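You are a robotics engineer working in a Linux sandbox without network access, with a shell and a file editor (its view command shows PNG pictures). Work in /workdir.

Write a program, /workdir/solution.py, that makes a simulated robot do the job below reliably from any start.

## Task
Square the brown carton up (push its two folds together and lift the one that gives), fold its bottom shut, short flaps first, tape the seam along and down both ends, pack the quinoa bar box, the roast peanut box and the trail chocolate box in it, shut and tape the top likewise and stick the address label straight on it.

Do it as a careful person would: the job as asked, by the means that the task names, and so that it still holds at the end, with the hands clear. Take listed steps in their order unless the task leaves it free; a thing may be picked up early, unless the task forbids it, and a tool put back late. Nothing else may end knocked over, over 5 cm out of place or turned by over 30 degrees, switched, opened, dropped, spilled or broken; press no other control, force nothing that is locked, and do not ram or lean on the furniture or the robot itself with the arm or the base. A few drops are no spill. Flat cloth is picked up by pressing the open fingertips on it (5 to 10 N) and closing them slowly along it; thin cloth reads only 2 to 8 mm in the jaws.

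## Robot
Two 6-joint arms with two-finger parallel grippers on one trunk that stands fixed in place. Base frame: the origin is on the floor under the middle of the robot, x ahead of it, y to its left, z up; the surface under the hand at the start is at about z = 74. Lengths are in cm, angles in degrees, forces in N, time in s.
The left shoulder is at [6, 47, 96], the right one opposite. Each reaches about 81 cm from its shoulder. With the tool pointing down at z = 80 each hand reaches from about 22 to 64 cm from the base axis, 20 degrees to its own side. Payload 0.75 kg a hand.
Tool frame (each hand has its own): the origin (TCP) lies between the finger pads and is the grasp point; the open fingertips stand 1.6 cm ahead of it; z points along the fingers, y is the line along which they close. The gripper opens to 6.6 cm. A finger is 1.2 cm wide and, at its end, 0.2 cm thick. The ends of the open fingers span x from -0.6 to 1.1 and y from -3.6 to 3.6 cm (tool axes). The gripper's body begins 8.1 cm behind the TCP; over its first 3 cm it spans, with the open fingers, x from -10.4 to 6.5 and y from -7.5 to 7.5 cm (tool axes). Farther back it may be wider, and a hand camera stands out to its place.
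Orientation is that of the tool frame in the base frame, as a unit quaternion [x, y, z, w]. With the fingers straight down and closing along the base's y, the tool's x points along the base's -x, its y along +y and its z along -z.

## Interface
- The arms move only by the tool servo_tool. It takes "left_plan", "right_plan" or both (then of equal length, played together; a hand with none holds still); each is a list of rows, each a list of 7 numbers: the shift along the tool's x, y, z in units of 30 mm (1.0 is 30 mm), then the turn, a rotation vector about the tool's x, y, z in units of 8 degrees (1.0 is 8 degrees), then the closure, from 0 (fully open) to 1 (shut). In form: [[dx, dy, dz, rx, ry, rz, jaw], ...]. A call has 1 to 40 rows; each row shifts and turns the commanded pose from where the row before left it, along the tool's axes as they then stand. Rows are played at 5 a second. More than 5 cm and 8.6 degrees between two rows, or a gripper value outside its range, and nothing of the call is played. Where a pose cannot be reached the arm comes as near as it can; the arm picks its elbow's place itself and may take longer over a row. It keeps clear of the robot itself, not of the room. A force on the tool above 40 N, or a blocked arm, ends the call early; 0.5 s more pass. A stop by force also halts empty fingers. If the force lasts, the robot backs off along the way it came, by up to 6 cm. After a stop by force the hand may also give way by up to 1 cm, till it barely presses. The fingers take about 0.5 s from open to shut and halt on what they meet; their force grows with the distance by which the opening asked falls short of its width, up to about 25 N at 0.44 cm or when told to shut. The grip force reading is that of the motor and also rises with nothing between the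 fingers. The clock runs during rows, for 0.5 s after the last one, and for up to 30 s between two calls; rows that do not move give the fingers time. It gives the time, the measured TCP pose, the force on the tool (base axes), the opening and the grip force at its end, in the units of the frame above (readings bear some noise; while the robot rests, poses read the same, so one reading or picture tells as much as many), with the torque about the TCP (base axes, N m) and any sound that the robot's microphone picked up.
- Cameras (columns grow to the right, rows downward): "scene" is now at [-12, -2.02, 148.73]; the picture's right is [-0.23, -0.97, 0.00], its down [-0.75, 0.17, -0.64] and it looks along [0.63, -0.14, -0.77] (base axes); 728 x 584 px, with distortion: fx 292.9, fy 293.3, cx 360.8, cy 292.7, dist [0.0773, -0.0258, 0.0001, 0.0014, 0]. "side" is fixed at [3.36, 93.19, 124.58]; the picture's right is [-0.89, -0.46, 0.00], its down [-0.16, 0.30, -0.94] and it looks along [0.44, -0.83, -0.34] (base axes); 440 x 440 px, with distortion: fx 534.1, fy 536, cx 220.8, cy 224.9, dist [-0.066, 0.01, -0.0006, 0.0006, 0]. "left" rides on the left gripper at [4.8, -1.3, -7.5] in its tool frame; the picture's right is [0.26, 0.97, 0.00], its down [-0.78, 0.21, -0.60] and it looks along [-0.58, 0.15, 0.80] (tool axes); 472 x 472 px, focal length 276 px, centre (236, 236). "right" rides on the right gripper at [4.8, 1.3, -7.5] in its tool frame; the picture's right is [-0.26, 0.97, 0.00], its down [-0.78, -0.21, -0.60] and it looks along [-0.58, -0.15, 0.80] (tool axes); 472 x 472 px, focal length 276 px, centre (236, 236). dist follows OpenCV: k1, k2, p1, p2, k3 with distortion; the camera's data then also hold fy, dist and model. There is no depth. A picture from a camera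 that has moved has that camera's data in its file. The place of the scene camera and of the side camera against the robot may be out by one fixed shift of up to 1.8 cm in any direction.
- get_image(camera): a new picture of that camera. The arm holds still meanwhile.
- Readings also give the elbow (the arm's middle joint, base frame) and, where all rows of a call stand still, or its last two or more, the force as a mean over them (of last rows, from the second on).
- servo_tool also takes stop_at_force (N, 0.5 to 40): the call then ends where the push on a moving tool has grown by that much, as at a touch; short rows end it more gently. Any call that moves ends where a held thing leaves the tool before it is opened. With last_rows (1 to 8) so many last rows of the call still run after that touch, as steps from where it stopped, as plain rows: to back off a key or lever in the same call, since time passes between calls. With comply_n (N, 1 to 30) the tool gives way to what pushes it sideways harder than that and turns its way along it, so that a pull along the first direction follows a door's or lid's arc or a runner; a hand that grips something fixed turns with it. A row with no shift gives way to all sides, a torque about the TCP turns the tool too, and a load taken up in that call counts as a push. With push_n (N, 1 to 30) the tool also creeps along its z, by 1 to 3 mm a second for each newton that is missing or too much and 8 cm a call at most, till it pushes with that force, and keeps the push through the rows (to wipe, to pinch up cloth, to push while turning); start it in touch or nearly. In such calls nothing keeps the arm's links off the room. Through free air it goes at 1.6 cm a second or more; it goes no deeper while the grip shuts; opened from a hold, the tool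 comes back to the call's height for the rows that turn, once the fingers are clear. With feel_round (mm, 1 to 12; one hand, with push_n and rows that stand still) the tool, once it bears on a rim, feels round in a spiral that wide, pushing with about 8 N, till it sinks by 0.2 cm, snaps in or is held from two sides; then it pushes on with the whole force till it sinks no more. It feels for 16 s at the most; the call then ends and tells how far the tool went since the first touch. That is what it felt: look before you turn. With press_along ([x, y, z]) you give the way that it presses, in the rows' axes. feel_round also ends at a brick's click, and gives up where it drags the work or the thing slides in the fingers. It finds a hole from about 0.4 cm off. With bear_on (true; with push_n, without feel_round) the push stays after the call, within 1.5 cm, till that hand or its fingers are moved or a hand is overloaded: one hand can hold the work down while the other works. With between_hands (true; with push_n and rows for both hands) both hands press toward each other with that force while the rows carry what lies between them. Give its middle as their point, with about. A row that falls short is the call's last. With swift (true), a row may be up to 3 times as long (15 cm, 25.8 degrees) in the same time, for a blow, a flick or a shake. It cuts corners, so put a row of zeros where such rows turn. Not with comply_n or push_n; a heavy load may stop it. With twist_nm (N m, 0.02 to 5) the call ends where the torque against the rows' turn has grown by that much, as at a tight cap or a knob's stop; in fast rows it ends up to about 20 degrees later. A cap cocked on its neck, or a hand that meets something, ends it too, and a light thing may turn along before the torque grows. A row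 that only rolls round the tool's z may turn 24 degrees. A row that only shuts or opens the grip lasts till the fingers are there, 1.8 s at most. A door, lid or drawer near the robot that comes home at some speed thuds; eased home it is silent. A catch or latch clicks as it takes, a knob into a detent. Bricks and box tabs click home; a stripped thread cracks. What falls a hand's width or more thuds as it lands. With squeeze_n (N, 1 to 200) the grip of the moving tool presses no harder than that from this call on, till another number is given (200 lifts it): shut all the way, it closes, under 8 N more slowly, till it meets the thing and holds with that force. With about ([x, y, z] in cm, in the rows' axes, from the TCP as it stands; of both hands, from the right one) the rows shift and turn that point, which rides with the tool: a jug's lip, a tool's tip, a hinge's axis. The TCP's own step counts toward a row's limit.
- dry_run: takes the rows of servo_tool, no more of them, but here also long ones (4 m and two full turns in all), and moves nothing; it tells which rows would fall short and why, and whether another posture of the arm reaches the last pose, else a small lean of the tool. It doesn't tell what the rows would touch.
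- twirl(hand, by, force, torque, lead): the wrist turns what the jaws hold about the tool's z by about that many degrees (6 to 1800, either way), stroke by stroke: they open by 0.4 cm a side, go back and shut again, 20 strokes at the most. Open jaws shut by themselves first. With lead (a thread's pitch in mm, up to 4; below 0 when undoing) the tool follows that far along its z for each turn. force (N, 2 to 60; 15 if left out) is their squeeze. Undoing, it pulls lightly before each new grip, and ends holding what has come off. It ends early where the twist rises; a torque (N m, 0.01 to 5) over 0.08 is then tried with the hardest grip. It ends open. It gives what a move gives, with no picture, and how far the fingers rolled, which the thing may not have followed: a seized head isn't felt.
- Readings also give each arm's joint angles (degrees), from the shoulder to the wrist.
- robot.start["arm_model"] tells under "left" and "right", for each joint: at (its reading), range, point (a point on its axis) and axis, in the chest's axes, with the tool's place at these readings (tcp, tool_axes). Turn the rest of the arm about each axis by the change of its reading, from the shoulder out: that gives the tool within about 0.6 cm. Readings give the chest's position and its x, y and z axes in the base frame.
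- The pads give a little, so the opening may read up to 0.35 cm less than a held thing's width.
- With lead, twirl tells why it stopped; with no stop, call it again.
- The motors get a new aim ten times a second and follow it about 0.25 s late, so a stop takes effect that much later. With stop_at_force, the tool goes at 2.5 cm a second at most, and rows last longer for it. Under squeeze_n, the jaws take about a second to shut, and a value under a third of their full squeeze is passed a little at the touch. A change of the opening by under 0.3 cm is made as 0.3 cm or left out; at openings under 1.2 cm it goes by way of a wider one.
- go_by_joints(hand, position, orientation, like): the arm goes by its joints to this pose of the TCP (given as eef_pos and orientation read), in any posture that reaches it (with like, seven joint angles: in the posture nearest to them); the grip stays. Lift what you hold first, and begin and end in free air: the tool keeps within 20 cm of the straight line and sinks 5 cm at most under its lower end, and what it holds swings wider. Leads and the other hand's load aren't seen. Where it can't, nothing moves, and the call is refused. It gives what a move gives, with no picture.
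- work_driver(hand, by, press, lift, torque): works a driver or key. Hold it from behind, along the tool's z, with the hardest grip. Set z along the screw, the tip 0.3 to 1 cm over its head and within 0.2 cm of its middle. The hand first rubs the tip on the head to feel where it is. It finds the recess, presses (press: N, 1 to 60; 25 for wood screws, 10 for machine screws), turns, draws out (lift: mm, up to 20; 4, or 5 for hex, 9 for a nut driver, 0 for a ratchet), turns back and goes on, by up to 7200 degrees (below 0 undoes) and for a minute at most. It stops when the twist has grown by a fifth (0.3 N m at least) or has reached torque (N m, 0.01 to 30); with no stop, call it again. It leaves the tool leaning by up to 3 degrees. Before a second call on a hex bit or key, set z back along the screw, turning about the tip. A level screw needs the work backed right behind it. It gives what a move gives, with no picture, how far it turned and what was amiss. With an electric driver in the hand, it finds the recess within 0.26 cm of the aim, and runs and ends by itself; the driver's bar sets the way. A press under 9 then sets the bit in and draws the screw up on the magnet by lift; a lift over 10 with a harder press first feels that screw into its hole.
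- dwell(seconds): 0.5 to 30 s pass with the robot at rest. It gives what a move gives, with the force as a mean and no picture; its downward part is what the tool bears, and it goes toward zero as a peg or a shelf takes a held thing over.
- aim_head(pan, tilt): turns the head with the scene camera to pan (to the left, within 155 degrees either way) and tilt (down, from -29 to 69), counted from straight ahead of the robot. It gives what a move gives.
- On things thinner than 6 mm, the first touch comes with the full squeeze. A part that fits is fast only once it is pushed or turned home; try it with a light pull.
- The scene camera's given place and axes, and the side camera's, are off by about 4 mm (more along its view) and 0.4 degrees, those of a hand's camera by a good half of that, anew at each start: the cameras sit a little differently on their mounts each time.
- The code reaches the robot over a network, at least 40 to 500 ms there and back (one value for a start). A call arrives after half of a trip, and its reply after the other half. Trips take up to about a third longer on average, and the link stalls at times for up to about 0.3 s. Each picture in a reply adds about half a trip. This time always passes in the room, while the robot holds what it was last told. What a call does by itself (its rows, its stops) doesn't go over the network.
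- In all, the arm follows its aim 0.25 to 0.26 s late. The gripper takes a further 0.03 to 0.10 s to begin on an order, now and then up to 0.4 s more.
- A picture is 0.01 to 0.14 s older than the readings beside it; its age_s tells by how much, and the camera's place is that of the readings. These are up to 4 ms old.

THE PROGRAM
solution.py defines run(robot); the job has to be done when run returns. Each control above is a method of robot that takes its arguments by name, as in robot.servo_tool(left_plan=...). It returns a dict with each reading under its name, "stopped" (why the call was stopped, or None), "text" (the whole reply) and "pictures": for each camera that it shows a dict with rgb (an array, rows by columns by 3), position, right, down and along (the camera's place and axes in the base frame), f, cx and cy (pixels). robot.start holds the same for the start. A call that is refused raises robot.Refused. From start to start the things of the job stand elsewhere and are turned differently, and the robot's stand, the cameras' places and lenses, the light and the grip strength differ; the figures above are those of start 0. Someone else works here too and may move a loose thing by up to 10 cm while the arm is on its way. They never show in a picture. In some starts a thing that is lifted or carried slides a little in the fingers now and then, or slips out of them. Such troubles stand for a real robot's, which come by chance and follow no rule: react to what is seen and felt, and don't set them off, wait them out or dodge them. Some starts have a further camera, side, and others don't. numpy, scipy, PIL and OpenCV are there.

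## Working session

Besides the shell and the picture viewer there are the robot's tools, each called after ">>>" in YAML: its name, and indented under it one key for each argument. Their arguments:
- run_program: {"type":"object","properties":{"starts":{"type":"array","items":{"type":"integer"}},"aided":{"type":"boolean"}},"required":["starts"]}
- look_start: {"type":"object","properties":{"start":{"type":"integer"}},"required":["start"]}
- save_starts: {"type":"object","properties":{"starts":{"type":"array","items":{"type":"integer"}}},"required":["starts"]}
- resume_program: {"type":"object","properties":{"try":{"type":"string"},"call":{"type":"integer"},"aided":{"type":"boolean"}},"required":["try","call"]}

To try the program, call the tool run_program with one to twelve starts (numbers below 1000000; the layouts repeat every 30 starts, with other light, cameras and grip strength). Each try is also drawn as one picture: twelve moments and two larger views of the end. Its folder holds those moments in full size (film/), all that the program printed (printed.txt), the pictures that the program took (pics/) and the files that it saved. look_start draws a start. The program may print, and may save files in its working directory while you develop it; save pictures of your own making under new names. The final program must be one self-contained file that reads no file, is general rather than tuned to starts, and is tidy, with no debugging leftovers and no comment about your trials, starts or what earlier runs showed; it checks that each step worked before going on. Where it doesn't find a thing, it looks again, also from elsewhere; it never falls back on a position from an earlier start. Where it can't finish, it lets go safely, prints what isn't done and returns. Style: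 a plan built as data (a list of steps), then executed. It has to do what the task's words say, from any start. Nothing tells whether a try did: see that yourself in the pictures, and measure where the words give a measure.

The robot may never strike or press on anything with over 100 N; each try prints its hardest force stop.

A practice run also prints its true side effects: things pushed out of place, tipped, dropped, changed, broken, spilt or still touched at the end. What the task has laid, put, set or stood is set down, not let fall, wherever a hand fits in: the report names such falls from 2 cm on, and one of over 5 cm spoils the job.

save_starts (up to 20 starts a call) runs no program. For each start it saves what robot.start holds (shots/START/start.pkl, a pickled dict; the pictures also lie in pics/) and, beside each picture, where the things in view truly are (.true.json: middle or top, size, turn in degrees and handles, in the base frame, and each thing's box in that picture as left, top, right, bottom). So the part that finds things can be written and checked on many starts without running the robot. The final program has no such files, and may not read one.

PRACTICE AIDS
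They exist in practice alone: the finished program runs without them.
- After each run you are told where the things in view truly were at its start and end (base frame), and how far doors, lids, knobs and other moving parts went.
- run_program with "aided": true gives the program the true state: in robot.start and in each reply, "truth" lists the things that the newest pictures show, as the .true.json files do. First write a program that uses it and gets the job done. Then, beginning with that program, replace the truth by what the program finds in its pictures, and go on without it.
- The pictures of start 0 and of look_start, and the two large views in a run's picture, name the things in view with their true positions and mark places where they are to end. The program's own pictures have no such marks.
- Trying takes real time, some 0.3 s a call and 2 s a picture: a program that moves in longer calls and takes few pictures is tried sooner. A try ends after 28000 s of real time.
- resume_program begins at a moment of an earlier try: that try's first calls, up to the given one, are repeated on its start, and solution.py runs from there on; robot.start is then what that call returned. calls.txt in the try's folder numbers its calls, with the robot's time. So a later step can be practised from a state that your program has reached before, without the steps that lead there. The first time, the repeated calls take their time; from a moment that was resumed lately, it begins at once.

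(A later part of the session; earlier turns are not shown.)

```bash
cd /workdir && sed -n 268,600p src/50_job.py
```

```text
            grip, self.things[name] = self.grip_for(name, *pitches), box
            return grip is not None

        for shortfalls, way in product(((0, 1.5), (0.7,)), ways):
            spot, swept = box.middle + way, np.linspace(box.corners(), box.corners() + way, 6)[1:].reshape(-1, 3)
            safe = spot[0] > self.corner[0] + 4 and spot[1] < self.corner[1] - 3.5 and min(b.distance(swept).min() for b in self.others(name)) > 0.3
            if safe and all(handy(spot - short * unit(way)) for short in shortfalls):
                return spot
        raise Trouble(f"the {name} is out of reach")

    def set_aside(self, name, ahead, inset):
        """Clear the work area: put a box by the table's left edge."""
        grip, arm, box = self.take_box(name), self.left, self.things[name]
        spin = turn(Z, wrap(-90 - yaw_of(np.cross(grip.axes[:, 1], Z))))
        middle = at_height(self.corner + vec(ahead, -inset, 0), box.middle[2])
        self.set_down(Pose(middle + spin @ (grip.p - box.middle), spin @ grip.axes))
        if np.linalg.norm(self.find_box(name).middle - middle) > 5:
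            raise Trouble(f"the {name} is still in the way")

    def pack(self, name, along, floor):
        """Set a box down crosswise in the carton, so far along the seam and so high above the table."""
        body, arm = self.body, self.left
        rim, yaw = self.find_seam()
        if self.attempt and self.is_packed(name):
            return
        place = at_height(rim + heading(yaw) * along + heading(yaw + 90) * 1.3, TABLE + floor)
        over = Pose(at_height(place, rim[2] + 4), frame(heading(yaw + 90, 78), y=heading(yaw + 180)), 0.0)
        if reach("left", [over]) < 0:
            raise Trouble("the carton stands too far from the left hand")
        self.take_box(name, (12,))
        box = self.things[name]
        down = over._replace(p=place + Z * box.size[2])
        body.go(arm, *self.route(arm, over, self.ceiling() + 1))
        body.go(arm, shifted(down, 3 * Z), step=1.2)
        body.go(arm, shifted(down, 0.2 * Z), step=0.6, free=False)
        del self.things[name], self.put_back[arm]
        body.go(arm, Pose(gap=box.size[1] + 0.6), Pose(), free=False)
        body.go(arm, shifted(down, 3 * Z, arm.gap), over._replace(gap=arm.gap), step=1.5, free=False)
        if not self.is_packed(name):
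            raise Trouble(f"the {name} is not in the carton")

    def is_packed(self, name):
        """Look into the carton from above with the left hand."""
        arm, (rim, yaw) = self.left, self.carton.seam
        over = Pose(rim + 5 * Z + 1.3 * heading(yaw + 90), frame(heading(yaw + 90, 78), y=heading(yaw + 180)), arm.gap)
        if np.linalg.norm(arm.pose.p - over.p) > 5:
            self.body.go(arm, *self.route(arm, over))
        view = self.look(arm)
        self.withdraw(arm)
        contents = Block(at_height(rim, TABLE + 4), yaw, vec(LONG, WIDE, 8))
        packed = cover(view, np.cumsum(tinted(view.rgb, BOXES[name][1]), 1), contents.corners()) > 8
        if packed:
            self.things.pop(name, None)
        return packed

    # ------------------------------------------------------------ squaring the carton

    def flat_spot(self):
        return vec(self.corner[0] + 8, min(self.corner[1] - 32, -2), TABLE)

    def draw_flat(self):
        """Slide the flat carton to where both hands reach its folds."""
        body, goal = self.body, self.flat_spot()

        def press(arm, fold, yaw, up=0.0, push=np.zeros(3)):
            axes, gap = (frame(heading(-82, 45), x=-Z), 0.0) if arm is self.left else (frame(-Z, y=-heading(yaw)), OPEN)
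            return tip_pose(fold + heading(yaw) * spots[arm] + Z * (1.2 + up), axes, gap, push)

        for _ in range(5):
            fold, yaw, angle = self.find_flat()
            if angle > AJAR or np.linalg.norm(fold - goal) < 2.5 and abs(yaw + 90) < 6:
                return
            spots = {self.left: 2, self.right: 29}
            if reach("left", [press(self.left, fold, yaw, up) for up in (0, 5)]) < 2 or clearance([press(self.left, fold, yaw)], self.others("carton")) < 1:
                spots = {self.right: 19}
            self.hoped = [Carton(goal - Y * (LONG + WIDE) / 2, LYING, 2)]
            body.move({arm: self.route(arm, press(arm, fold, yaw, 2)) for arm in spots})
            body.move({arm: [press(arm, fold, yaw), press(arm, fold, yaw, 0, -6 * Z)] for arm in spots}, step=0.6)
            body.insist({arm: [press(arm, fold + (goal - fold) * t, yaw - (yaw + 90) * t, 0, -6 * Z) for t in (0.3, 0.7, 1, 1)] for arm in spots},
                        normal=Z, step=1.5, swing=3)
            body.relax()
            body.move({arm: [press(arm, goal, -90), press(arm, goal, -90, 5)] for arm in spots}, step=1.5, free=False)
            self.withdraw()
        raise Trouble("the flat carton could not be moved into place")

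    def meet_folds(self, stop, lift, along):
        """Bring the hands down beside the two folds; the right one slides the carton up to the left one."""
        beside = {self.left: shifted(stop, -0.1 * along), self.right: shifted(lift, 2 * LEEWAY * along)}
        self.body.move({arm: self.route(arm, shifted(pose, 2 * Z)) for arm, pose in beside.items()})
        self.body.move({arm: [beside[arm], beside[arm]._replace(push=pose.push * Z), pose._replace(push=pose.push * Z), pose]
                        for arm, pose in zip(beside, (stop, lift))}, step=0.55)

    def open_flat(self):
        """Push the folds together and lift the right one.  Sliding on the table sets each fingertip's edge on its crease."""
        body, left, right = self.body, self.left, self.right
        fold, yaw, angle = self.find_flat(LEEWAY)
        along = heading(yaw)
        if angle > AJAR:
            return

        def stop(force):
            return tip_pose(fold - 0.1 * along + 0.2 * Z, frame(heading(yaw, 45), y=-Z), 0.0, force * along - 4 * Z)

        def lift(angle, force, down=0.0):
            return tip_pose(fold + along * (LONG + 0.3 + WIDE * cos(angle)) + Z * WIDE * sin(angle),
                            frame(heading(yaw + 180, 45), x=-Z), OPEN, -along * force - Z * down)

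        def play(*stages):
            body.move({left: [stop(force) for _, force in stages], right: [lift(*stage) for stage in stages]}, step=0.7, free=False)

        self.meet_folds(stop(8), lift(max(angle, 2), 9, 3), along)
        play((10, 9), (16, 16), (24, 20))
        play((32, 12), (40, 8), (58, 6))
        body.wait(6)
        play((45, 4), (30, 0))
        body.move({left: [shifted(stop(0), Z - 3 * along)], right: [shifted(lift(25, 0), 3 * along)]}, step=1.0, free=False)
        self.withdraw()

    def square_up(self):
        """Raise the right fold well past square and hold it there, so that the tube stays square."""
        body, left, right = self.body, self.left, self.right
        fold, yaw, start = self.find_flat(LEEWAY)
        along = heading(yaw)
        if start < AJAR:
            raise Trouble("the carton has not opened")

        def stop(force):
            return tip_pose(fold - 0.3 * along + 0.55 * Z, frame(heading(yaw, 45), x=-Z), OPEN, force * (along - 0.6 * Z))

        def lift(angle, force=0.0, down=0.0):
            """One finger's pad bears on the fold and the other fingertip on the upper wall."""
            axes, slope = frame(heading(yaw + 180, 74), y=-along), max(angle, 74)
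            corner = fold + along * (LONG + CARD * sin(angle) + WIDE * cos(angle)) + Z * (2 * CARD + WIDE * sin(angle))
            pad = corner - OPEN * cos(74) * (Z + along * cos(slope) / sin(slope))
            return tip_pose(pad + axes[:, 1] * OPEN / 2, axes, OPEN, -along * force - Z * down)

        self.meet_folds(stop(4), shifted(lift(start), 0.3 * Z), along)
        rise = [(angle, 5, max(angle - 55, 0) / 4) for angle in range(int(start) + 8, 81, 8)] + [(86, 3, 16)]
        body.move({left: [stop(4)], right: [lift(*stage) for stage in rise]}, step=1.0, free=False)
        body.wait(4)
        body.go(left, shifted(stop(0), Z - 5 * along), shifted(stop(0), 12 * Z - 16 * along), free=False)
        body.go(right, *[lift(*stage) for stage in ((95, 3, 16), (105, 2, 12), (115, 1, 9), (125, 0, 7), (135, 0, 6))], step=1.0, free=False)
        body.wait(10)
        body.go(right, *[lift(angle, 0, max(angle - 100, 0) / 6) for angle in range(125, 84, -10)], backed(lift(85), 4), step=1.0, free=False)
        self.things["carton"] = Block(fold + along * 11 + Z * 7.7, yaw, vec(22.7, 25, 15.4))
        self.withdraw()
        if self.find_carton().wall < SQUARED:
            raise Trouble("the carton does not stay square")

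    # ------------------------------------------------------------ carrying the carton

    def bearing(self, arm, stations, face, spot):
        """The best way for a hand to bear on a wall at every station, as a pose in the carton's axes."""
        blocks, options = self.others("carton") + [TABLETOP, TRUNK], []
        half = abs(face) @ vec(LONG, WIDE, DEEP) / 2 + CARD
        for phase in range(0, 360, 30):
            across = turn(face, phase) @ Z
            for tilt in (12, 24, 36):
                for flip in (1, -1):
                    axes = frame(across * sin(tilt) - face * cos(tilt), x=flip * across)
                    grip = tip_pose(spot + face * (half + 0.6 * sin(tilt)), axes, 0.0)
                    poses = [place.holds(backed(grip, 3)) for place in (stations[0], stations[-1])]
                    poses[1:1] = [place.holds(grip) for place in stations]
                    joints = np.array([inverse(arm.side, *pose[:2]) for pose in poses])
                    room = min((joints - LOWEST).min(), (HIGHEST - joints).min(), 12)
                    if room > 0 and abs(np.diff(joints, axis=0)).max() < 45:
                        travel = abs(np.diff(joints, axis=0)).max()
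                        options.append((room + 6 * min(clearance(poses, blocks), 2.5) - travel / 4 - tilt / 6, grip))
        if not options:
            raise Trouble(f"the {arm.side} hand cannot follow the carton")
        return max(options, key=lambda option: option[0])[1]

    def carry(self, stations, spot):
        """Hold the carton between the hands by its long walls and take it through stations."""
        side, squeeze = Y * np.sign(stations[0].axes[1, 1]), 9
        faces = {self.left: side, self.right: -side}
        grips = {arm: self.bearing(arm, stations, face, spot) for arm, face in faces.items()}

        def at(place, force=0.0, off=0.0):
            return {arm: place.holds(shifted(grip, faces[arm] * off)._replace(push=-faces[arm] * force))
                    for arm, grip in grips.items()}

        def play(*stages, **options):
            self.body.move({arm: [stage[arm] for stage in stages] for arm in grips}, **options)

        self.hoped = stations[-1:]
        self.body.move({arm: self.route(arm, pose) for arm, pose in at(stations[0], off=3).items()})
        play(at(stations[0]), at(stations[0], squeeze), step=0.7)
        play(*[at(place, squeeze) for place in stations[1:]], step=1.2, swing=4, free=False)
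        play(at(stations[-1]), at(stations[-1], off=3), step=0.8, free=False)
        self.check_turned(stations[-1])

    def check_turned(self, goal):
        self.things["carton"] = goal.block()
        self.withdraw()
        if self.find_carton().axes[2] @ goal.axes[2] < 0.7:
            raise Trouble("the carton has not turned")

    def stand_up(self):
        """Take the lying tube by its upper bottom flap and turn it so that its bottom is up."""
        body, arm, carton = self.body, self.right, self.find_carton()
        if not carton.lying:
            return
        stations = [Carton(place.middle - 4 * Y * sin(18 * k), turn(Z, np.interp(k, [3, 9], [0, -96])) @ place.axes, place.wall)
                    for k, place in enumerate(carton.way_to(self.spot("packing"), turn(Z, -90)))]
        grip = Pose(heading(carton.wall) * WIDE / 2 + vec(0, CARD / 2, DEEP / 2 + FLAP - 2.2), frame(-Z, x=X) @ turn(Y, -18), 0.0)
        first, *poses = [place.holds(grip) for place in stations[:1] + stations[3:]]
        first = first._replace(axes=turn(carton.axes[:, 0], -18) @ first.axes)      # pitched, so that the hand clears the trunk
        body.go(arm, *self.route(arm, backed(first, 5, OPEN)))
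        body.go(arm, first._replace(gap=OPEN), step=1.0)
        body.go(arm, Pose(gap=0.0), squeeze_n=20)
        self.hoped = stations[-1:]
        body.go(arm, *poses, step=1.0, swing=3, free=False)
        body.go(arm, Pose(gap=OPEN), free=False)
        body.go(arm, backed(poses[-1], 5, OPEN))
        self.check_turned(stations[-1])

    def turn_over(self):
        """Roll the carton onto an end wall and from there onto its taped bottom."""
        carton = self.find_carton()
        near = -np.sign(carton.axes[1, 1])
        upright = turn(Z, -8) @ np.diag([-near, -near, 1.0])
        if carton.axes[2, 2] > 0.7:
            self.carry(carton.way_to(self.spot("rolling"), turn(heading(82), 90) @ upright), near * 6 * X + 0.8 * Z)
        if self.carton.axes[2, 2] > -0.7:
            self.carry(self.carton.way_to(self.spot("packing"), turn(heading(82), 180) @ upright), -3.8 * Z)

    def spot(self, work):
        ahead, y = (np.interp(self.corner[0], [27, 32.5], pair) for pair in SPOTS[work])
        return vec(self.corner[0] + ahead, min(y, self.corner[1] - 25.2), 0)

    # ------------------------------------------------------------ flaps

    def upper_flaps(self, short):
        """The numbers of two upper flaps, left and right."""
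        carton = self.carton
        leftward = np.array([-Y, Y, X, -X]) @ carton.axes.T @ heading(carton.seam[1] - (0 if short else 90))
        return carton.upper.argmax() + np.array([leftward.argmax(), leftward.argmin()])

    def check_flaps(self, short, angles, slack):
        """See that the flaps on the left and on the right have not stopped short of given angles."""
        numbers = self.upper_flaps(short)
        travel, self.flaps[numbers] = angles - self.flaps[numbers], angles
        seen = self.find_carton().flaps[numbers]
        short_by = (angles - seen) * np.sign(travel)
        sprung = (slack < np.minimum(short_by, abs(travel))) & (short_by < abs(travel) + 12)
        if sprung.any() and self.attempt < 2:
            self.flaps[numbers] = np.where(sprung, seen, angles)
            raise Trouble("a flap has sprung back")

    def swing(self, spot, seam, slack):
        """Take the carton by a long flap and set it on a spot with its seam in a given direction."""
        body, arm, (rim, yaw) = self.body, self.right, self.find_seam()
        spot, (left, right) = at_height(self.spot(spot), rim[2]), self.flaps[self.upper_flaps(False)]
        side, angle, gap = ("right", right, OPEN) if right < 25 else ("left", left, 3.0)

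        def miss(rim, yaw):
            return max(np.linalg.norm(rim - spot), abs(yaw - seam) / 2.4)

        def way(flip, skew):
            return [flap_pinch(side, rim + (spot - rim) * t, yaw + (seam - yaw) * t, angle, flip, 0, skew) for t in np.linspace(0, 1, 7)]

        def room(style):
            return min(reach("right", [backed(pose, back) for pose in way(*style) for back in (0, 5)]), 6) - abs(style[1]) / 10

        if miss(rim, yaw) < slack - self.attempt / 2 or self.carton.flaps[self.upper_flaps(False)].min() > 70:
            return
        poses = way(*max(product((1, -1), range(-30, 31, 10)), key=room))
        body.go(arm, *self.route(arm, backed(poses[0], 5, gap)))
        body.go(arm, poses[0]._replace(gap=gap), step=1.2)
        body.go(arm, Pose(gap=0.0), squeeze_n=14)
        self.hoped = [self.carton._replace(middle=spot, axes=turn(Z, seam - yaw) @ self.carton.axes)]
        body.go(arm, *[shifted(pose, 0.8 * Z) for pose in poses], poses[-1], step=1.2, swing=4, free=False)
        body.go(arm, Pose(gap=gap), free=False)
        body.go(arm, backed(poses[-1], 5, gap))
        self.withdraw(arm)
        if miss(*self.find_seam()) > slack:
            raise Trouble("the carton did not come along")

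    def bend(self, left, right):
        """Pinch each long flap, hold it at a first angle till it sets and let go at a second."""
        body, (rim, yaw) = self.body, self.find_seam()
        angles = {arm: (now, *then) for arm, now, then in zip(body.arms, self.flaps[self.upper_flaps(False)], (left, right))}

        def pinch(arm, stage, style, gap=0.0, back=0.0):
            return backed(flap_pinch(arm.side, rim, yaw, np.interp(stage, [0, 1, 2], angles[arm]), *style), back, gap)

        def room(arm, style):
            return reach(arm.side, [pinch(arm, stage, style, back=4.5 * (stage in (0, 2))) for stage in np.linspace(0, 2, 25)])

        def play(stages, gap=0.0, back=0.0, **options):
            body.move({arm: [pinch(arm, stage, styles[arm], gap, back) for stage in stages] for arm in body.arms}, **options)

        staggers = [{arm: max(((1, along), (-1, along)), key=lambda style: room(arm, style)) for arm, along in zip(body.arms, stagger)}
                    for stagger in ((7, -1), (-1, 7))]
        styles = max(staggers, key=lambda option: min(room(arm, option[arm]) for arm in body.arms))
        body.move({arm: self.route(arm, pinch(arm, 0, styles[arm], OPEN, 4.5)) for arm in body.arms})
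        play([0], OPEN, step=1.2)
        play([0], squeeze_n=200)
        play(np.linspace(0, 1, 9), step=0.8, swing=3, free=False)
        body.wait(10)
        play(np.linspace(1, 2, 4), step=0.8, swing=3, free=False)
        play([2], OPEN, free=False)
        play([2], OPEN, 4.5, step=1.5)
        self.withdraw()
        self.check_flaps(False, (left[1], right[1]), 20)

    def face_flaps(self, short, astride=None):
        """Bring the hands beside two opposite flaps; gives a function that turns {arm: stages of flap_press} into paths."""
        rim, yaw = self.find_seam()
        presses = {arm: flap_press(arm.side, rim, yaw, short, arm is astride) for arm in self.body.arms}
        self.body.move({arm: self.route(arm, press(0, 0, 3)) for arm, press in presses.items()})
        return lambda stages: {arm: [presses[arm](*stage) for stage in way] for arm, way in stages.items()}

    def break_crease(self, paths, folding, backing, stance):
        """Fold one flap level against the other hand; stance gives that hand's stage for a share of the thrust."""
        for angle in range(10, 91, 10):
            folding.strain[0] *= np.interp(angle, [50, 70], [1, 0])      # the soft waist would shoot ahead as the flap gives
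            self.body.insist(paths({folding: [(angle,)], backing: [stance(max(cos(angle), 0))]}), step=0.8, swing=4)
            if folding.lag @ unit(folding.goal.push) > 2.2:
                raise Trouble("a flap is stuck")

    def fold_upright(self, paths, folding, backing, radius):
        """Fold one flap while the other hand backs the carton at a distance above the opposite crease."""
        self.body.move(paths({folding: [(0, 0, 2), (0, 0, 2), (0, 0)], backing: [(0, 0, 2), (0, 0, 2, radius), (0, 0, 0, radius)]}), step=0.8)
        self.break_crease(paths, folding, backing, lambda share: (0, share, 0, radius))

    def splay(self, attempt=None):
        """Lean the long flaps outward, so that they do not pinch the short ones; if given an attempt, only then."""
        if attempt in (None, self.attempt):
            self.swing("packing", 174, 3.5)
            self.bend((-24, -10), (-24, -10))
```

```bash
cd /workdir && cat src/10_geo.py src/20_arm.py src/35_room.py
```

```text
"""Make up, pack, tape and label a carton with two arms.

Lengths are in cm and angles in degrees, in the base frame.  The job is the list of steps in plan().
"""
import re
from collections import namedtuple
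from contextlib import suppress
from functools import partial
from itertools import product

import cv2
import numpy as np
from scipy.optimize import least_squares, minimize
from scipy.spatial.transform import Rotation

X, Y, Z = np.eye(3)
TABLE = 74.0


class Trouble(Exception):
    """A step did not work."""


# ---------------------------------------------------------------- geometry

def vec(*values):
    return np.array(values, float)


def unit(v):
    return v / np.linalg.norm(v, axis=-1, keepdims=True)


def sin(angle):
    return np.sin(np.radians(angle))


def cos(angle):
    return np.cos(np.radians(angle))


def wrap(angle, period=360):
    return (angle + period / 2) % period - period / 2


def turn(axis, angle=1.0):
    """Rotation about a unit axis by an angle, or by a rotation vector."""
    return cv2.Rodrigues(np.radians(np.asarray(axis, float) * angle))[0]


def turn_of(matrix):
    return np.degrees(Rotation.from_matrix(matrix).as_rotvec())


def heading(yaw, down=0.0):
    return vec(cos(yaw) * cos(down), sin(yaw) * cos(down), -sin(down))


def yaw_of(v):
    return float(np.degrees(np.arctan2(v[1], v[0])))


def frame(z, x=None, y=None):
    """Tool axes from the direction of the fingers and a hint for one other axis."""
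    z = unit(z)
    y = unit(np.cross(z, x) if y is None else y - z * (y @ z))
    return np.column_stack([np.cross(y, z), y, z])


def at_height(p, z):
    return vec(p[0], p[1], z)


# ---------------------------------------------------------------- arm model

SHOULDER = vec(6, -47, 96)
UPPER, UPPER_BEND, FORE, HAND = np.hypot(5.955, 30), np.degrees(np.arctan2(5.955, 30)), 30.0, 19.97
LOWEST, HIGHEST = vec(-170, -100, 24, -165, 8, -168), vec(170, 67, 172, 165, 121, 168)
FLANGE = np.array([[0, 0, 1.0], [0, 1, 0], [-1, 0, 0]])
MIRROR = {"left": np.diag([1.0, -1, 1]), "right": np.eye(3)}
FRICTION = vec(0.09, 0.73, 0.49, 0.22, 0.23, 0.2)      # degrees by which each joint trails its aim
SAG = vec(0, 0.023, 0.0143, 0.059, 0.03, 0)            # degrees per cm of the hand's lever
GIVE = vec(7.2, 2.2, 2.6, 5, 2, 30) / 1000             # degrees per N cm
STRAIN = vec(3, 1.5, 1.5, 0, 0, 0)                     # most degrees of wind-up against a lag
STRAIGHT = 48                                          # elbow angle below which friction reads as a large force
OPEN = 6.6
TIP = 1.6                                              # fingertips ahead of the tool centre


def linkage(q):
    """Tool pose, joint axes and joint places of the right arm."""
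    waist = turn(Z, q[0])
    elbow = SHOULDER + waist @ turn(Y, q[1] + UPPER_BEND) @ Z * UPPER
    fore = waist @ turn(Y, q[1] + q[2] - 90)
    wrist = elbow + fore @ X * FORE
    rolled = fore @ turn(X, q[3])
    bent = rolled @ turn(Y, q[4])
    axes = bent @ turn(X, q[5]) @ FLANGE
    return (wrist + axes[:, 2] * HAND, axes, np.array([Z, waist @ Y, waist @ Y, fore @ X, rolled @ Y, bent @ X]),
            np.array([SHOULDER, SHOULDER, elbow, wrist, wrist, wrist]))


def forward(side, q):
    p, axes = linkage(q)[:2]
    return MIRROR[side] @ p, MIRROR[side] @ axes @ MIRROR[side]


def inverse(side, p, axes):
    """Joint angles for a tool pose, with the elbow up and the wrist bent down."""
    p, axes = MIRROR[side] @ p, MIRROR[side] @ axes @ MIRROR[side]
    wrist = p - axes[:, 2] * HAND - SHOULDER
    span = min(np.linalg.norm(wrist), UPPER + FORE - 1e-6)
    lean = np.arctan2(np.hypot(wrist[0], wrist[1]), wrist[2])
    lean -= np.arccos((UPPER ** 2 + span ** 2 - FORE ** 2) / (2 * UPPER * span))
    bend = np.pi - np.arccos((UPPER ** 2 + FORE ** 2 - span ** 2) / (2 * UPPER * FORE))
    q = vec(yaw_of(wrist), np.degrees(lean) - UPPER_BEND, np.degrees(bend) + UPPER_BEND)
    w = (turn(Z, q[0]) @ turn(Y, q[1] + q[2] - 90)).T @ axes @ FLANGE.T
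    return np.r_[q, np.degrees([np.arctan2(w[1, 0], -w[2, 0]), np.arccos(np.clip(w[0, 0], -1, 1)),
                                np.arctan2(w[0, 1], w[0, 2])])]


def margin(side, p, axes):
    """Degrees left to the nearest joint limit; negative where the pose is out of reach."""
    q = inverse(side, p, axes)
    return float(min((q - LOWEST).min(), (HIGHEST - q).min()))


def sag(q):
    """How far the joints yield to the weight of the hand."""
    p, axes, spindles, places = linkage(q)
    return SAG * (np.cross(p - 12 * axes[:, 2] - places, -Z) * spindles).sum(1)


# A waypoint: tool centre, tool axes, opening (None keeps each as it is) and the force to bear with.
Pose = namedtuple("Pose", "p axes gap push", defaults=(None, None, None, np.zeros(3)))


def tip_pose(tip, axes, gap=None, push=np.zeros(3)):
    return Pose(tip - axes[:, 2] * TIP, axes, gap, push)


class Arm:
    """One arm in true coordinates; zero errors, friction and sag are allowed for in what it is told."""

    def __init__(self, side, reading):
        self.side = side
        self.zero = np.zeros(6)         # true minus read joint angles
        self.mount = np.zeros(6)        # shift and turn of the hand camera on its mount
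        self.drift = np.zeros(6)        # direction in which each joint last moved
        self.lever = Z * TIP            # where a push acts, in the tool's axes
        self.read(reading)
        self.gap = OPEN if self.opening > OPEN - 0.4 else 0.0
        self.settle()

    def read(self, reading):
        self.q = np.delete(reading[self.side + "_joint angles"], 2)
        self.opening = reading[self.side + "_opening"]
        self.force = np.array(reading[self.side + "_force"])

    @property
    def pose(self):
        return Pose(*forward(self.side, self.q + self.zero), self.gap)

    @property
    def tip(self):
        return self.pose.p + self.pose.axes[:, 2] * TIP

    @property
    def lag(self):
        """How far the point where the tool bears is held back from its goal."""
        return self.goal.p - self.pose.p + (self.goal.axes - self.pose.axes) @ self.lever

    def aim_for(self, q):
        return forward(self.side, q + FRICTION * self.drift - sag(q))

    def settle(self):
        """Take the present pose as the goal; true while nothing but a carried load acts on the tool."""
        self.goal, self.aim, self.strain = self.pose, self.aim_for(self.q), np.zeros(6)

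    def joints_for(self, pose):
        """Joint angles of a pose, wound up so far that the soft joints bear its push."""
        q = inverse(self.side, pose.p, pose.axes)
        spindles, places = linkage(q)[2:]
        point, push = MIRROR[self.side] @ (pose.p + pose.axes @ self.lever), MIRROR[self.side] @ pose.push
        return q + self.strain + GIVE * (np.cross(point - places, push) * spindles).sum(1)

    def stiffen(self, normal=None):
        """Wind the joints up by what they lag, against a force that was not foreseen; not along a given normal."""
        q = inverse(self.side, *self.goal[:2])
        if normal is None:
            self.strain = np.clip(self.strain + 0.8 * (q - self.q - self.zero) * (STRAIN > 0), -STRAIN, STRAIN)
        else:
            short = inverse(self.side, self.goal.p + self.lag - normal * (self.lag @ normal), self.goal.axes) - q
            self.strain = np.clip(self.strain + 0.7 * short, -STRAIN[0], STRAIN[0])

    def row(self, pose):
        q = self.joints_for(pose)
        self.drift = np.clip(self.drift + (q - self.joints_for(self.goal)) / 0.15, -1, 1)
        (p0, axes0), (p1, axes1) = self.aim, self.aim_for(q - self.zero)
        self.goal, self.aim, self.gap = pose, (p1, axes1), pose.gap
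        return [*map(float, axes0.T @ (p1 - p0) / 3), *map(float, turn_of(axes0.T @ axes1) / 8), 1 - pose.gap / OPEN]

    def through(self, *stops):
        """Waypoints that take the joints evenly from one set of angles to the next."""
        stops = [inverse(self.side, *self.pose[:2]), *stops]
        return [Pose(*forward(self.side, q)) for a, b in zip(stops, stops[1:])
                for q in np.linspace(a, b, int(abs(b - a).max() / 6) + 2)[1:]]

    def leg(self, start, end):
        """Waypoints between two poses: on a straight line if the joints can follow it, else joint by joint."""
        q0, q1 = inverse(self.side, *start[:2]), inverse(self.side, *end[:2])
        count = int(max(abs(q1 - q0).max() / 12, np.linalg.norm(end.p - start.p) / 6)) + 2
        shares, spin = np.linspace(0, 1, count + 1), turn_of(start.axes.T @ end.axes)
        curved = [Pose(*forward(self.side, q0 + (q1 - q0) * t), end.gap) for t in shares]
        straight = [Pose(start.p + (end.p - start.p) * t, start.axes @ turn(spin, t) if np.linalg.norm(spin) < 20 else pose.axes, end.gap)
                    for t, pose in zip(shares, curved)]
        joints = np.array([inverse(self.side, *pose[:2]) for pose in straight])
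        fits = reach(self.side, straight) > min(reach(self.side, [start, end]) - 1, 0) and abs(np.diff(joints, axis=0)).max() < 30
        return (straight if fits else curved)[1:-1] + [end]


class Body:
    """Moves one or both arms through waypoints."""

    def __init__(self, robot):
        self.robot, self.sounds, self.stirred = robot, "", True
        self.left, self.right = self.arms = Arm("left", robot.start), Arm("right", robot.start)

    def move(self, paths, step=3.0, swing=6.0, free=True, alarms=2, **options):
        """Play {arm: waypoints} in step with each other.  Give free=False for a move that begins in contact.

        The move goes on after so many false alarms of force from a nearly straight arm.
        """
        for arm in paths:
            if free:
                arm.settle()
        tracks = {arm: [arm.goal] for arm in paths}
        for k in range(max(map(len, paths.values()))):
            legs = {}
            for arm, path in paths.items():
                a, b = tracks[arm][-1], path[min(k, len(path) - 1)]
                b = Pose(*(old if new is None else new for old, new in zip(a, b)))
                legs[arm] = a, b, turn_of(a.axes.T @ b.axes)
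            count = int(max(max(np.linalg.norm(b.p - a.p) / step, np.linalg.norm(w) / swing,
                                np.linalg.norm(b.push - a.push) / 3) for a, b, w in legs.values()) + 0.95) or 1
            for arm, (a, b, w) in legs.items():
                tracks[arm] += [Pose(a.p + (b.p - a.p) * t, a.axes @ turn(w, t), b.gap, a.push + (b.push - a.push) * t)
                                for t in np.arange(1, count + 1) / count]
        for arm, track in tracks.items():
            if reach(arm.side, track) < min(reach(arm.side, [arm.pose, arm.goal]) - 1, -2.5):
                raise Trouble(f"the {arm.side} arm cannot reach that far")
        for k in range(1, len(next(iter(tracks.values()))), 40):
            plans = {arm.side + "_plan": [arm.row(pose) for pose in track[k:k + 40]] for arm, track in tracks.items()}
            elbows = {arm: arm.q[2] for arm in paths}
            stopped = self.note(self.robot.servo_tool(**plans, **options))["stopped"]
            if stopped:
                rest = {arm: [arm.goal] for arm in self.arms}
                for arm in self.arms:
                    arm.settle()
                alarm = re.search(r"row (\d+) \((\w+) hand\): the force", stopped)
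                if not (alarm and alarms and any(arm.side == alarm[2] and min(elbows[arm], arm.q[2]) < STRAIGHT for arm in paths)):
                    raise Trouble("the move was stopped: " + stopped)
                rest.update({arm: track[k + int(alarm[1]) - 1:] or track[-1:] for arm, track in tracks.items()})
                return self.move(rest, min(step, 1.0), swing, alarms=alarms - 1, **options)

    def insist(self, paths, normal=None, **options):
        """Play waypoints one by one, each time making up for the lag so far."""
        for stage in zip(*paths.values()):
            self.move({arm: [pose] for arm, pose in zip(paths, stage)}, free=False, **options)
            for arm in paths:
                arm.stiffen(normal)

    def relax(self):
        for arm in self.arms:
            arm.strain = np.zeros(6)

    def go(self, arm, *path, **options):
        self.move({arm: path}, **options)

    def fly(self, goals):
        """Take {arm: pose} through free air."""
        self.move({arm: arm.leg(arm.pose, pose) for arm, pose in goals.items()})

    def wait(self, seconds):
        self.note(self.robot.dwell(seconds=seconds))

    def note(self, reply):
        for arm in self.arms:
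            arm.read(reply)
        self.sounds, self.stirred = self.sounds + str(reply.get("heard") or ""), True
        return reply


# ---------------------------------------------------------------- things and clearance

SQUARE = np.array([[-1, -1], [1, -1], [1, 1], [-1, 1]])


class Block(namedtuple("Block", "middle yaw size")):
    """An upright cuboid."""

    @property
    def axes(self):
        return turn(Z, self.yaw)

    def corners(self):
        signs = np.array([[x, y, z] for z in (-1, 1) for x, y in SQUARE])
        return self.middle + signs * self.size / 2 @ self.axes.T

    def panels(self):
        return self.corners()[[[4, 5, 6, 7], [0, 1, 5, 4], [1, 2, 6, 5], [2, 3, 7, 6], [3, 0, 4, 7]], :]

    def distance(self, points):
        out = abs((points - self.middle) @ self.axes) - self.size / 2
        return np.linalg.norm(out.clip(0), axis=-1) + out.max(-1).clip(None, 0)


TABLETOP = Block(vec(60, 0, TABLE - 5), 0, vec(200, 300, 10))
TRUNK = Block(vec(8.3, 0, 78.5), 0, vec(20, 120, 10))


def hand_points(pose):
    """Points on the skin of a hand: fingers, rail, both cameras and the wrist."""
    points = [(0.2 + x * (0.6 + 0.2 * d), y * (pose.gap / 2 + 0.3 + 0.2 * d), TIP - d)
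              for d in np.arange(0, 9.8, 0.8) for x in (-1, 0, 1) for y in (-1, 1)]
    for xs, ys, zs in (((-2, 2), np.linspace(-7.5, 7.5, 9), (-8.1, -11.1)), ((3.5, 6.5), (-3, 0, 3), (-7.2, -10)),
                       ((-6.5, -8.5, -10.4), (-2.2, 0, 2.2), (-8.1, -13)), ((-3, 3), (-3, 3), (-14, -17, -20, -23))):
        points += [(x, y, z) for x in xs for y in ys for z in zs]
    return pose.p + np.array(points) @ pose.axes.T


def clearance(poses, blocks):
    points = np.vstack([hand_points(pose) for pose in poses])
    return min(block.distance(points).min() for block in blocks)


def reach(side, poses):
    return min(margin(side, *pose[:2]) for pose in poses)


def shifted(pose, by, gap=None):
    return Pose(pose.p + by, pose.axes, pose.gap if gap is None else gap)


def backed(pose, by, gap=None):
    return shifted(pose, -by * pose.axes[:, 2], gap)


def disc(centre, radius):
    return np.array([centre + radius * heading(angle) for angle in range(0, 360, 15)])


RED, GREEN, BLUE = (358, 17, 0.22), (105, 42, 0.15), (218, 22, 0.35)
BOXES = {"roast peanut box": (vec(7.5, 5.2, 4.0), RED), "quinoa bar box": (vec(9.0, 4.8, 3.8), GREEN),
         "trail chocolate box": (vec(10.0, 4.5, 3.0), BLUE)}
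LABEL, FEEDER = vec(11.4, 7.6, 0), vec(11.8, 12, 7.5)

# The tape gun in its own axes: from the handle toward the roller, across, and along the roller.
GUN, GUN_GRIP, ROLLER, ROLLER_RADIUS = vec(30.7, 12.5, 5.8), vec(-4.3, -1.8, -1), vec(14.15, -5.05, 0), 1.2
HANDLE = Block(vec(-8.9, -1.75, 0), 0, vec(12.9, 2.2, 3)).corners()
HUB = disc(vec(3.45, 0.87, 2.5), 3.6)
ROLL = np.r_[disc(vec(3.45, 0.87, 2.4), 5.5), disc(vec(3.45, 0.87, -2.4), 5.5)]
PLATE = np.array([(u, v, -2.8) for u, v in ((-3.2, 1.2), (6.5, 1.2), (14.3, -5.2), (14.3, -6.3), (-3.2, -3.9))])
BAND = np.array([(u, v, w) for u, v in ((10.3, -0.6), (13.2, -6), (14.2, -6.3), (15.3, -5.3)) for w in (-2.4, 2.4)])


def feeder_of(label):
    return Block(label.middle + label.axes @ vec(2.8, 0, -FEEDER[2] / 2), label.yaw, FEEDER)


LONG, WIDE, DEEP, FLAP, CARD = 22.0, 15.0, 10.0, 7.5, 0.35


class Carton(namedtuple("Carton", "middle axes wall flaps", defaults=(90, np.zeros(8)))):
    """The carton: its axes run along the seam, across the seam and toward the bottom.

    wall is the angle between its walls, 90 when square.  flaps are the angles by which the flaps are folded in:
    two long and two short ones at the bottom, then the same at the top.
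    """

    @property
    def lying(self):
        return abs(self.axes[2, 1]) > 0.7

    @property
    def upper(self):
        """Which of the flaps are uppermost."""
        return np.repeat([self.axes[2, 2] > 0.7, self.axes[2, 2] < -0.7], 4)

    @property
    def seam(self):
        """The middle of the upper rim and the direction of the seam."""
        return self.middle + Z * DEEP / 2, wrap(yaw_of(self.axes[:, 0]) - 130, 180) + 130

    def block(self):
        yaw = yaw_of(self.axes[:, int(abs(self.axes[2, 0]) > 0.7)])
        corners = self.panels().reshape(-1, 3) @ turn(Z, yaw)
        return Block(turn(Z, yaw) @ (corners.min(0) + corners.max(0)) / 2, yaw, np.ptp(corners, axis=0))

    def holds(self, pose):
        return Pose(self.middle + self.axes @ pose.p, self.axes @ pose.axes, pose.gap, self.axes @ pose.push)

    def panels(self):
        """The corners of the outer faces of its walls and flaps."""
        long, short = X * LONG / 2, heading(self.wall) * WIDE / 2
        halves, middles = np.array([long, -long, short, -short] * 2), np.array([-short, short, long, -long] * 2)
        out, up = unit(np.cross(halves, Z)), np.repeat([Z, -Z], 4, 0)
        angles = np.reshape(self.flaps, (8, 1))
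        along, normals = up * cos(angles) - out * sin(angles), out * cos(angles) + up * sin(angles)
        centres = np.r_[middles[:4] + out[:4] * CARD, middles + up * DEEP / 2 + along * FLAP / 2 + normals * CARD]
        spans = np.stack([np.r_[halves[:4] + 0.2 * unit(halves[:4]), halves - 0.1 * unit(halves)],
                          np.r_[up[:4] * DEEP / 2, along * FLAP / 2]], 1)
        return self.middle + (centres[:, None] + SQUARE @ spans) @ self.axes.T

    def resting(self, place, lift=0.0):
        """The carton moved onto the table at a place."""
        lowest = self._replace(middle=np.zeros(3)).panels()[..., 2].min()
        return self._replace(middle=at_height(place, TABLE + lift - lowest))

    def way_to(self, place, axes):
        """Stations from here to another place and turn, clear of the table."""
        spin = turn_of(axes @ self.axes.T)
        way = [self._replace(axes=turn(spin, t) @ self.axes).resting(self.middle + (place - self.middle) * t, 1.5)
               for t in np.linspace(0, 1, 9)]
        return [self, *way, way[-1].resting(place)]
```

```bash
cd /workdir && cat src/37_poses.py src/80_plan.py src/dev_pre.py src/dev_post.py; cat tmp/mk.py; ls exp
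```

```text
# ---------------------------------------------------------------- hand poses

def flap_press(side, rim, yaw, short, astride=False):
    """How a hand folds the flap on its side: gives its pose as a function of the flap's angle.

    Astride, the upper fingertip folds, and the lower one ends on the wall, where it can brace the carton.
    """
    out = heading(yaw if short else yaw - 90) * (1 if side == "left" else -1)
    half, moment, levers = (LONG / 2, 22, [6, 4.2, 3.6]) if short else (WIDE / 2, 30, [6, 4.6, 4.6])
    pitches = [15, 32, 45, 68] if short else [22, 53, 51, 51] if astride else [22, 31, 38, 38]

    def press(skew, flip, angle, share=1.0, off=0.0, radius=None, brace=0.0):
        up, normal = Z * cos(angle) - out * sin(angle), out * cos(angle) + Z * sin(angle)
        pitch, lever = np.interp(angle, [0, 50, 90, 145], pitches), np.interp(angle, [30, 100, 135], levers)
        axes, lower = frame(heading(yaw_of(-out) + skew, pitch), x=-Z), heading(yaw_of(-out), pitch + 90)
        if astride:
            axes = turn(lower, -skew) @ frame(heading(yaw_of(-out), pitch), y=flip * lower)
        tip = rim + out * half + up * (radius or lever) + normal * (CARD + off + 0.6 * abs(axes[:, 0] @ normal))
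        push = (normal + Z * (0 if radius else 0.3 * max(cos(angle), 0))) * share * moment / lever + out * brace * moment / levers[0]
        return tip_pose(tip + astride * lower * OPEN / 2, axes, OPEN if short or astride else 0.0, -push)

    def room(style):
        stages = [(0, 0, 3), (0, 0, 0, 3), (25,), (50, 0, 2.5), (50,), (90,)] + [(145,)] * short
        return min(reach(side, [press(*style, *stage) for stage in stages]), 7) - abs(style[0]) / 15

    return partial(press, *max(product((0,) if short else range(0, 50, 5), (1, -1)), key=room))


def flap_pinch(side, rim, yaw, angle, flip, along=0.0, skew=0.0):
    """A hand pinching the edge of the long flap on one side."""
    out = heading(yaw - 90 if side == "left" else yaw + 90)
    up = Z * cos(angle) - out * sin(angle)
    return Pose(rim + out * (WIDE + CARD) / 2 + heading(yaw) * along + up * (FLAP - 2.2),
                frame(-up, x=flip * heading(yaw)) @ turn(Y, skew), 0.0)


def straddle(rim, yaw, up=0.0, force=0.0):
    """The left hand with a fingertip on each long flap."""
    return tip_pose(rim + heading(yaw) * 4 + Z * (0.75 + up), frame(heading(yaw + 180, 55), x=-Z), OPEN, -Z * force)


def steady(rim, yaw, up=0.0, force=0.0):
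    """The left hand on the left flap, out of the tape gun's way."""
    poses = [tip_pose(rim + heading(yaw - 90) * 5.8 + heading(yaw) + Z * (0.8 + up), frame(heading(yaw + 90 + skew, 45), x=-Z), 0.0, -Z * force)
             for skew in (45, 35, 25, 15, 0)]
    return poses[max([0] + [k for k, pose in enumerate(poses) if reach("left", [shifted(pose, Z * (4 - up))]) > 6])]


def handle_grip(spot, yaw, pitch, flip=1):
    """A hand that holds the tape gun's handle from above."""
    return Pose(spot, frame(heading(yaw, pitch), y=flip * heading(yaw + 90)), 0.0)


def label_grip(label, skew, up=0.0, gap=0.0):
    """The left hand pinching a label's near edge, lifted along the arc of peeling."""
    tip = label.middle + label.axes @ vec(1.2 - LABEL[0] / 2 + min(up, 6.5) ** 2 / 21, 1.5 * sin(skew), 0.3 + up)
    return tip_pose(tip, label.axes @ turn(Y, 17 + min(up, 4) * 2.5) @ frame(heading(-skew), y=-Z), gap)


# ---------------------------------------------------------------- the plan

def closing(end):
    """The steps that shut and tape the carton's upper end."""
    to_fold, to_tape = (Job.swing, "folding", 91, 2.5), (Job.swing, "taping", 138)
    return [
        (f"fold the {end}'s right short flap", [(Job.splay, 2), to_fold, (Job.fold_short, "right", 3.0)]),
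        (f"fold the {end}'s left short flap", [(Job.splay, 2), to_fold, (Job.fold_short, "left", -0.8)]),
        (f"press the {end}'s short flaps down", [to_fold, (Job.set_short,)]),
        (f"turn the carton for taping the {end}", [(*to_tape, 2.0)]),
        (f"fold the {end}'s long flaps", [(Job.fold_long,)]),
        (f"tape the {end}", [(*to_tape, 2.8), (Job.lay_gun_ready,), (Job.tape,), (Job.check_tape,)]),
    ]


def plan():
    """The steps: what each achieves, and its actions.  An action checks its result, and a step that fails is begun again."""
    quinoa, peanut, chocolate = "quinoa bar box", "roast peanut box", "trail chocolate box"
    to_pack = (Job.swing, "packing", 174, 2.5)
    return [
        ("line up the cameras with the arms", [(Job.calibrate,)]),
        ("find the things", [(Job.take_stock,)]),
        *[(f"move the {name} out of the way", [(Job.set_aside, name, ahead, inset)])
          for name, ahead, inset in ((peanut, 5, 5), (quinoa, 14.5, 5), (chocolate, 24, 6))],
        ("square the carton up", [(Job.draw_flat,), (Job.open_flat,), (Job.square_up,)]),
        ("stand it bottom up", [(Job.stand_up,)]),
        ("splay the bottom's long flaps", [(Job.splay,)]),
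        *closing("bottom"),
        ("turn the carton over", [(Job.turn_over,)]),
        ("spread the top flaps", [to_pack, (Job.bend, (-20, -10), (-72, -41))]),
        *[(f"pack the {name}", [to_pack, (Job.pack, name, along, floor)])
          for name, along, floor in ((quinoa, 2.75, 0.7), (peanut, -2.85, 0.7), (chocolate, 0, 4.5))],
        ("raise the top flaps", [to_pack, (Job.bend, (-10, -10), (10, -10))]),
        *closing("top"),
        ("stick the address label on", [(Job.stick_label,)]),
    ]


def carry_out(job, actions):
    """Try a step up to four times; gives None once it has worked, else the last trouble."""
    troubles, last = (Trouble, job.robot.Refused), None
    for job.attempt in range(4):
        try:
            for action, *arguments in actions:
                action(job, *arguments)
            return None
        except troubles as trouble:
            last = trouble
        for _ in range(3):
            with suppress(*troubles):
                job.retreat()
                break
    return last


def run(robot):
    job, steps = Job(robot), plan()
    for number, (_, actions) in enumerate(steps):
        trouble = carry_out(job, actions)
        if trouble is not None:
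            print(f"Stopped because {trouble}.  Not done: {'; '.join(what for what, _ in steps[number:])}.")
            return
    print("The carton is packed, taped and labelled.")

# ---------------------------------------------------------------- DEV
import sys, pickle, base64, traceback, zlib
np.set_printoptions(precision=1, suppress=True, linewidth=170)
class Proxy:
    def __init__(s, r, n=0):
        s.r, s.n, s.start, s.Refused, s.T, s.log, s.views, s.snaps, s.fresh, s.step = r, n, r.start, r.Refused, {}, [], [], {}, {}, ''
        s.note(r.start)
    def note(s, r):
        s.fresh = {t['name'].replace('brown carton ', ''): t for t in r.get('truth', [])}; s.T.update(s.fresh)
    def __getattr__(s, k):
        def f(**kw):
            s.n += 1; r = getattr(s.r, k)(**kw); s.note(r)
            if k != 'get_image':
                s.log.append(dict(n=s.n, k=k, aim={a.side: a.aim for a in s.arms}, goal={a.side: tuple(a.goal) for a in s.arms}, r={a: b for a, b in r.items() if a not in ('pictures', 'truth')}))
                x = [l for l in r.get('text', '').split('\n') if l and not l.startswith(('left', 'right', 'chest', 'head', 'time', 'stop', 'truth'))]
                x = [l for l in x if not l.startswith('heard')]
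                if x: print('   #%d' % s.n, ' '.join(x)[:200])
            return r
        return f
    def save(s): pickle.dump(dict(log=s.log, views=s.views, snaps=s.snaps), open('log.pkl', 'wb'))

_look = Job.look
def look(s, arm=None, tag=''):
    v = _look(s, arm); r = s.robot; name = '%03d%s%s.png' % (r.n, 's' if arm is None else arm.side[0], tag)
    cv2.imwrite(name, v.rgb[:, :, ::-1])
    r.views.append(dict(name=name, step=r.step, origin=v.origin, axes=v.axes, matrix=v.matrix, dist=v.dist, truth=r.fresh, side=arm and arm.side, lever=s.right.lever,
                        q={a.side: a.q + a.zero for a in s.body.arms}, gap={a.side: a.opening for a in s.body.arms}, world=plain(s.__dict__)))
    return v
Job.look = look
def plain(d):
    f = lambda v: (type(v).__name__, *map(f, v)) if hasattr(v, '_fields') else {k: f(x) for k, x in v.items()} if isinstance(v, dict) else [f(x) for x in v] if isinstance(v, list) else v.copy() if isinstance(v, np.ndarray) else v
    return {k: f(v) for k, v in d.items() if k not in ('robot', 'body', 'left', 'right', 'put_back')}
def unplain(d):
    f = lambda v: globals()[v[0]](*map(f, v[1:])) if isinstance(v, tuple) and v and isinstance(v[0], str) and v[0][0].isupper() else {k: f(x) for k, x in v.items()} if isinstance(v, dict) else [f(x) for x in v] if isinstance(v, list) else v
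    return {k: f(v) for k, v in d.items()}
def snap(s, name):
    r = s.robot; r.snaps[name] = dict(n=r.n, job=plain(s.__dict__), arms=[plain(a.__dict__) for a in s.body.arms], T=dict(r.T), reading=r.log[-1]['r'] if r.log else SNAP and SNAP['reading'])
NOTES = open('notes.txt', 'w')
def say(*a): print('#%d' % JOB.robot.n, *a, file=NOTES, flush=True)
def arms(s): return ' '.join('%s lag%s F%s' % (a.side[0].upper(), a.lag, a.force.round()) for a in s.body.arms)
def truth(s):
    F = s.robot.fresh; c = F.get('brown carton')
    return '' if not c else ' '.join(map(str, ['T', c['centre'], c['yaw'], c['tilt'], *['%s%s=%.0f' % (k[0], k.split()[1][0], v['now']) for k, v in F.items() if 'now' in v and abs(v['now']) > 2.5 and k != 'back wall']]))
def hook(cls, name, after=None, before=None):
    old = globals()[name] if cls is None else getattr(cls, name)
    def new(*a, **k):
        if before: before(*a, **k)
        r = old(*a, **k)
        if after: after(r, *a)
        return r
    new.__name__ = name
    globals().__setitem__(name, new) if cls is None else setattr(cls, name, new)
def roller(job):
    rim, yaw = job.carton.seam; a = job.right; P = a.pose; o = 'roller %s' % ((P.p + P.axes @ a.lever - rim - Z * CARD) @ turn(Z, yaw)); g = job.robot.fresh.get('red tape gun')
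    if g:
        m = vec(*g['centre']); d = m - g['handles'][0]; w = unit(np.cross(d, -P.axes[:, 1])); u = turn(w, -10.55) @ unit(d)
        o += ' true %s' % ((m + 14.15 * u - 5.05 * np.cross(w, u) - rim - Z * CARD) @ turn(Z, yaw))
    return o
HEARD = [0]
def rolled(_, run, *spots):
    if PICS > 1: JOB.look(None, 'roll')
    S = [e['r'].get('heard') for e in JOB.robot.log]; say('  ', tuple(round(float(x), 1) for x in spots[-1]), run.trim or '', roller(JOB), run.arm.force.round(), run.arm.opening, ' '.join(x for x in S[HEARD[0]:] if x)); HEARD[0] = len(S)
PICS = 0
hook(None, 'fit_carton', lambda r, *a: say('carton', r[0].middle, 'yaw %.0f wall %.0f q %.2f' % (r[0].block().yaw, r[0].wall, r[1]), r[0].flaps[r[0].upper].round(), truth(JOB)))
hook(None, 'fit_held_gun', lambda r, v, m, A: say('   gauge', (r[0] + r[1] @ ROLLER - m - A @ ROLLER) @ A, 'q %.0f' % r[2]))
hook(None, 'taped', lambda r, *a: say('taped', r.astype(int)))
hook(None, 'solve_errors', lambda r, *a: say('cal', r[1:]))
hook(TapeRun, 'go', rolled); hook(TapeRun, 'steer', rolled)
hook(Body, 'wait', None, lambda *a: (PICS and JOB.look(None, 'hold'), say('  hold', arms(JOB), truth(JOB))))
_init = Trouble.__init__
def tinit(s, m): _init(s, m); say('TROUBLE', m, [(f.name, f.line[:60]) for f in traceback.extract_stack()[-5:-2]], arms(JOB)); print('#%d' % JOB.robot.n, JOB.robot.step, 'TROUBLE', m[:150]); 'FAKE' in globals() or JOB.look(None, 'trouble')
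Trouble.__init__ = tinit
def steps(job, first=0, last=99):
    for k, (what, actions) in list(enumerate(plan()))[first:last + 1]:
        snap(job, str(k)); job.robot.step = '%d %s' % (k, actions[-1][0].__name__); say('--', k, what)
        t = carry_out(job, actions)
        if t is not None: print('GAVE UP', what, t); return False
    return True
def run(robot):
    global JOB
    if SNAP: robot.start = {**SNAP['reading'], **robot.start}
    r = Proxy(robot, SNAP['n'] if SNAP else 0); JOB = job = Job(r); r.arms = job.body.arms
    if SNAP:
        job.__dict__.update(unplain(SNAP['job'])); r.T = {**SNAP['T'], **r.T}
        for a, d in zip(job.body.arms, SNAP['arms']): a.__dict__.update(unplain(d))
    try:
        dev(job)
    except Exception:
        tb = traceback.extract_tb(sys.exc_info()[2]); print('>> #%d' % r.n, repr(sys.exc_info()[1]), [(f.name, f.lineno) for f in tb[3:]], tb[-1].line[:150])
    snap(job, 'end'); r.save(); print('end at call', r.n, r.step)
# mk.py exp [run snapshot]: development build -> solution.py, then the kinematic check
import sys,pickle,glob,base64,zlib,subprocess
src=''.join(open(f).read() for f in sorted(glob.glob('src/[0-8]*.py')))+open('src/dev_pre.py').read()
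if len(sys.argv)>3:
    S=pickle.load(open(f'runs/{sys.argv[2]}/log.pkl','rb'))['snaps'][sys.argv[3]]; print('resume',sys.argv[2],'call',S['n'])
    src+=f'SNAP=pickle.loads(zlib.decompress(base64.b64decode({base64.b64encode(zlib.compress(pickle.dumps(S)))!r})))\n'
    src+=f'FROM={sys.argv[-1]!r}\n'
else: src+='SNAP=None\n'
open('solution.py','w').write(src+open('src/dev_post.py').read()+open(f'exp/{sys.argv[1]}.py').read())
all.py
c1.py
creep.py
diag.py
e1.py
e10.py
e11.py
e2.py
e3.py
e4.py
e5.py
e6.py
e7.py
e8.py
e9.py
f1.py
f2.py
f3.py
f4.py
f5.py
f6.py
f7.py
f8.py
f9.py
g1.py
g2.py
g3.py
g4.py
g5.py
g6.py
g7.py
g8.py
gs.py
h1.py
h2.py
h3.py
k1.py
lib0.py
part.py
roll.py
su.py
truth.py
```

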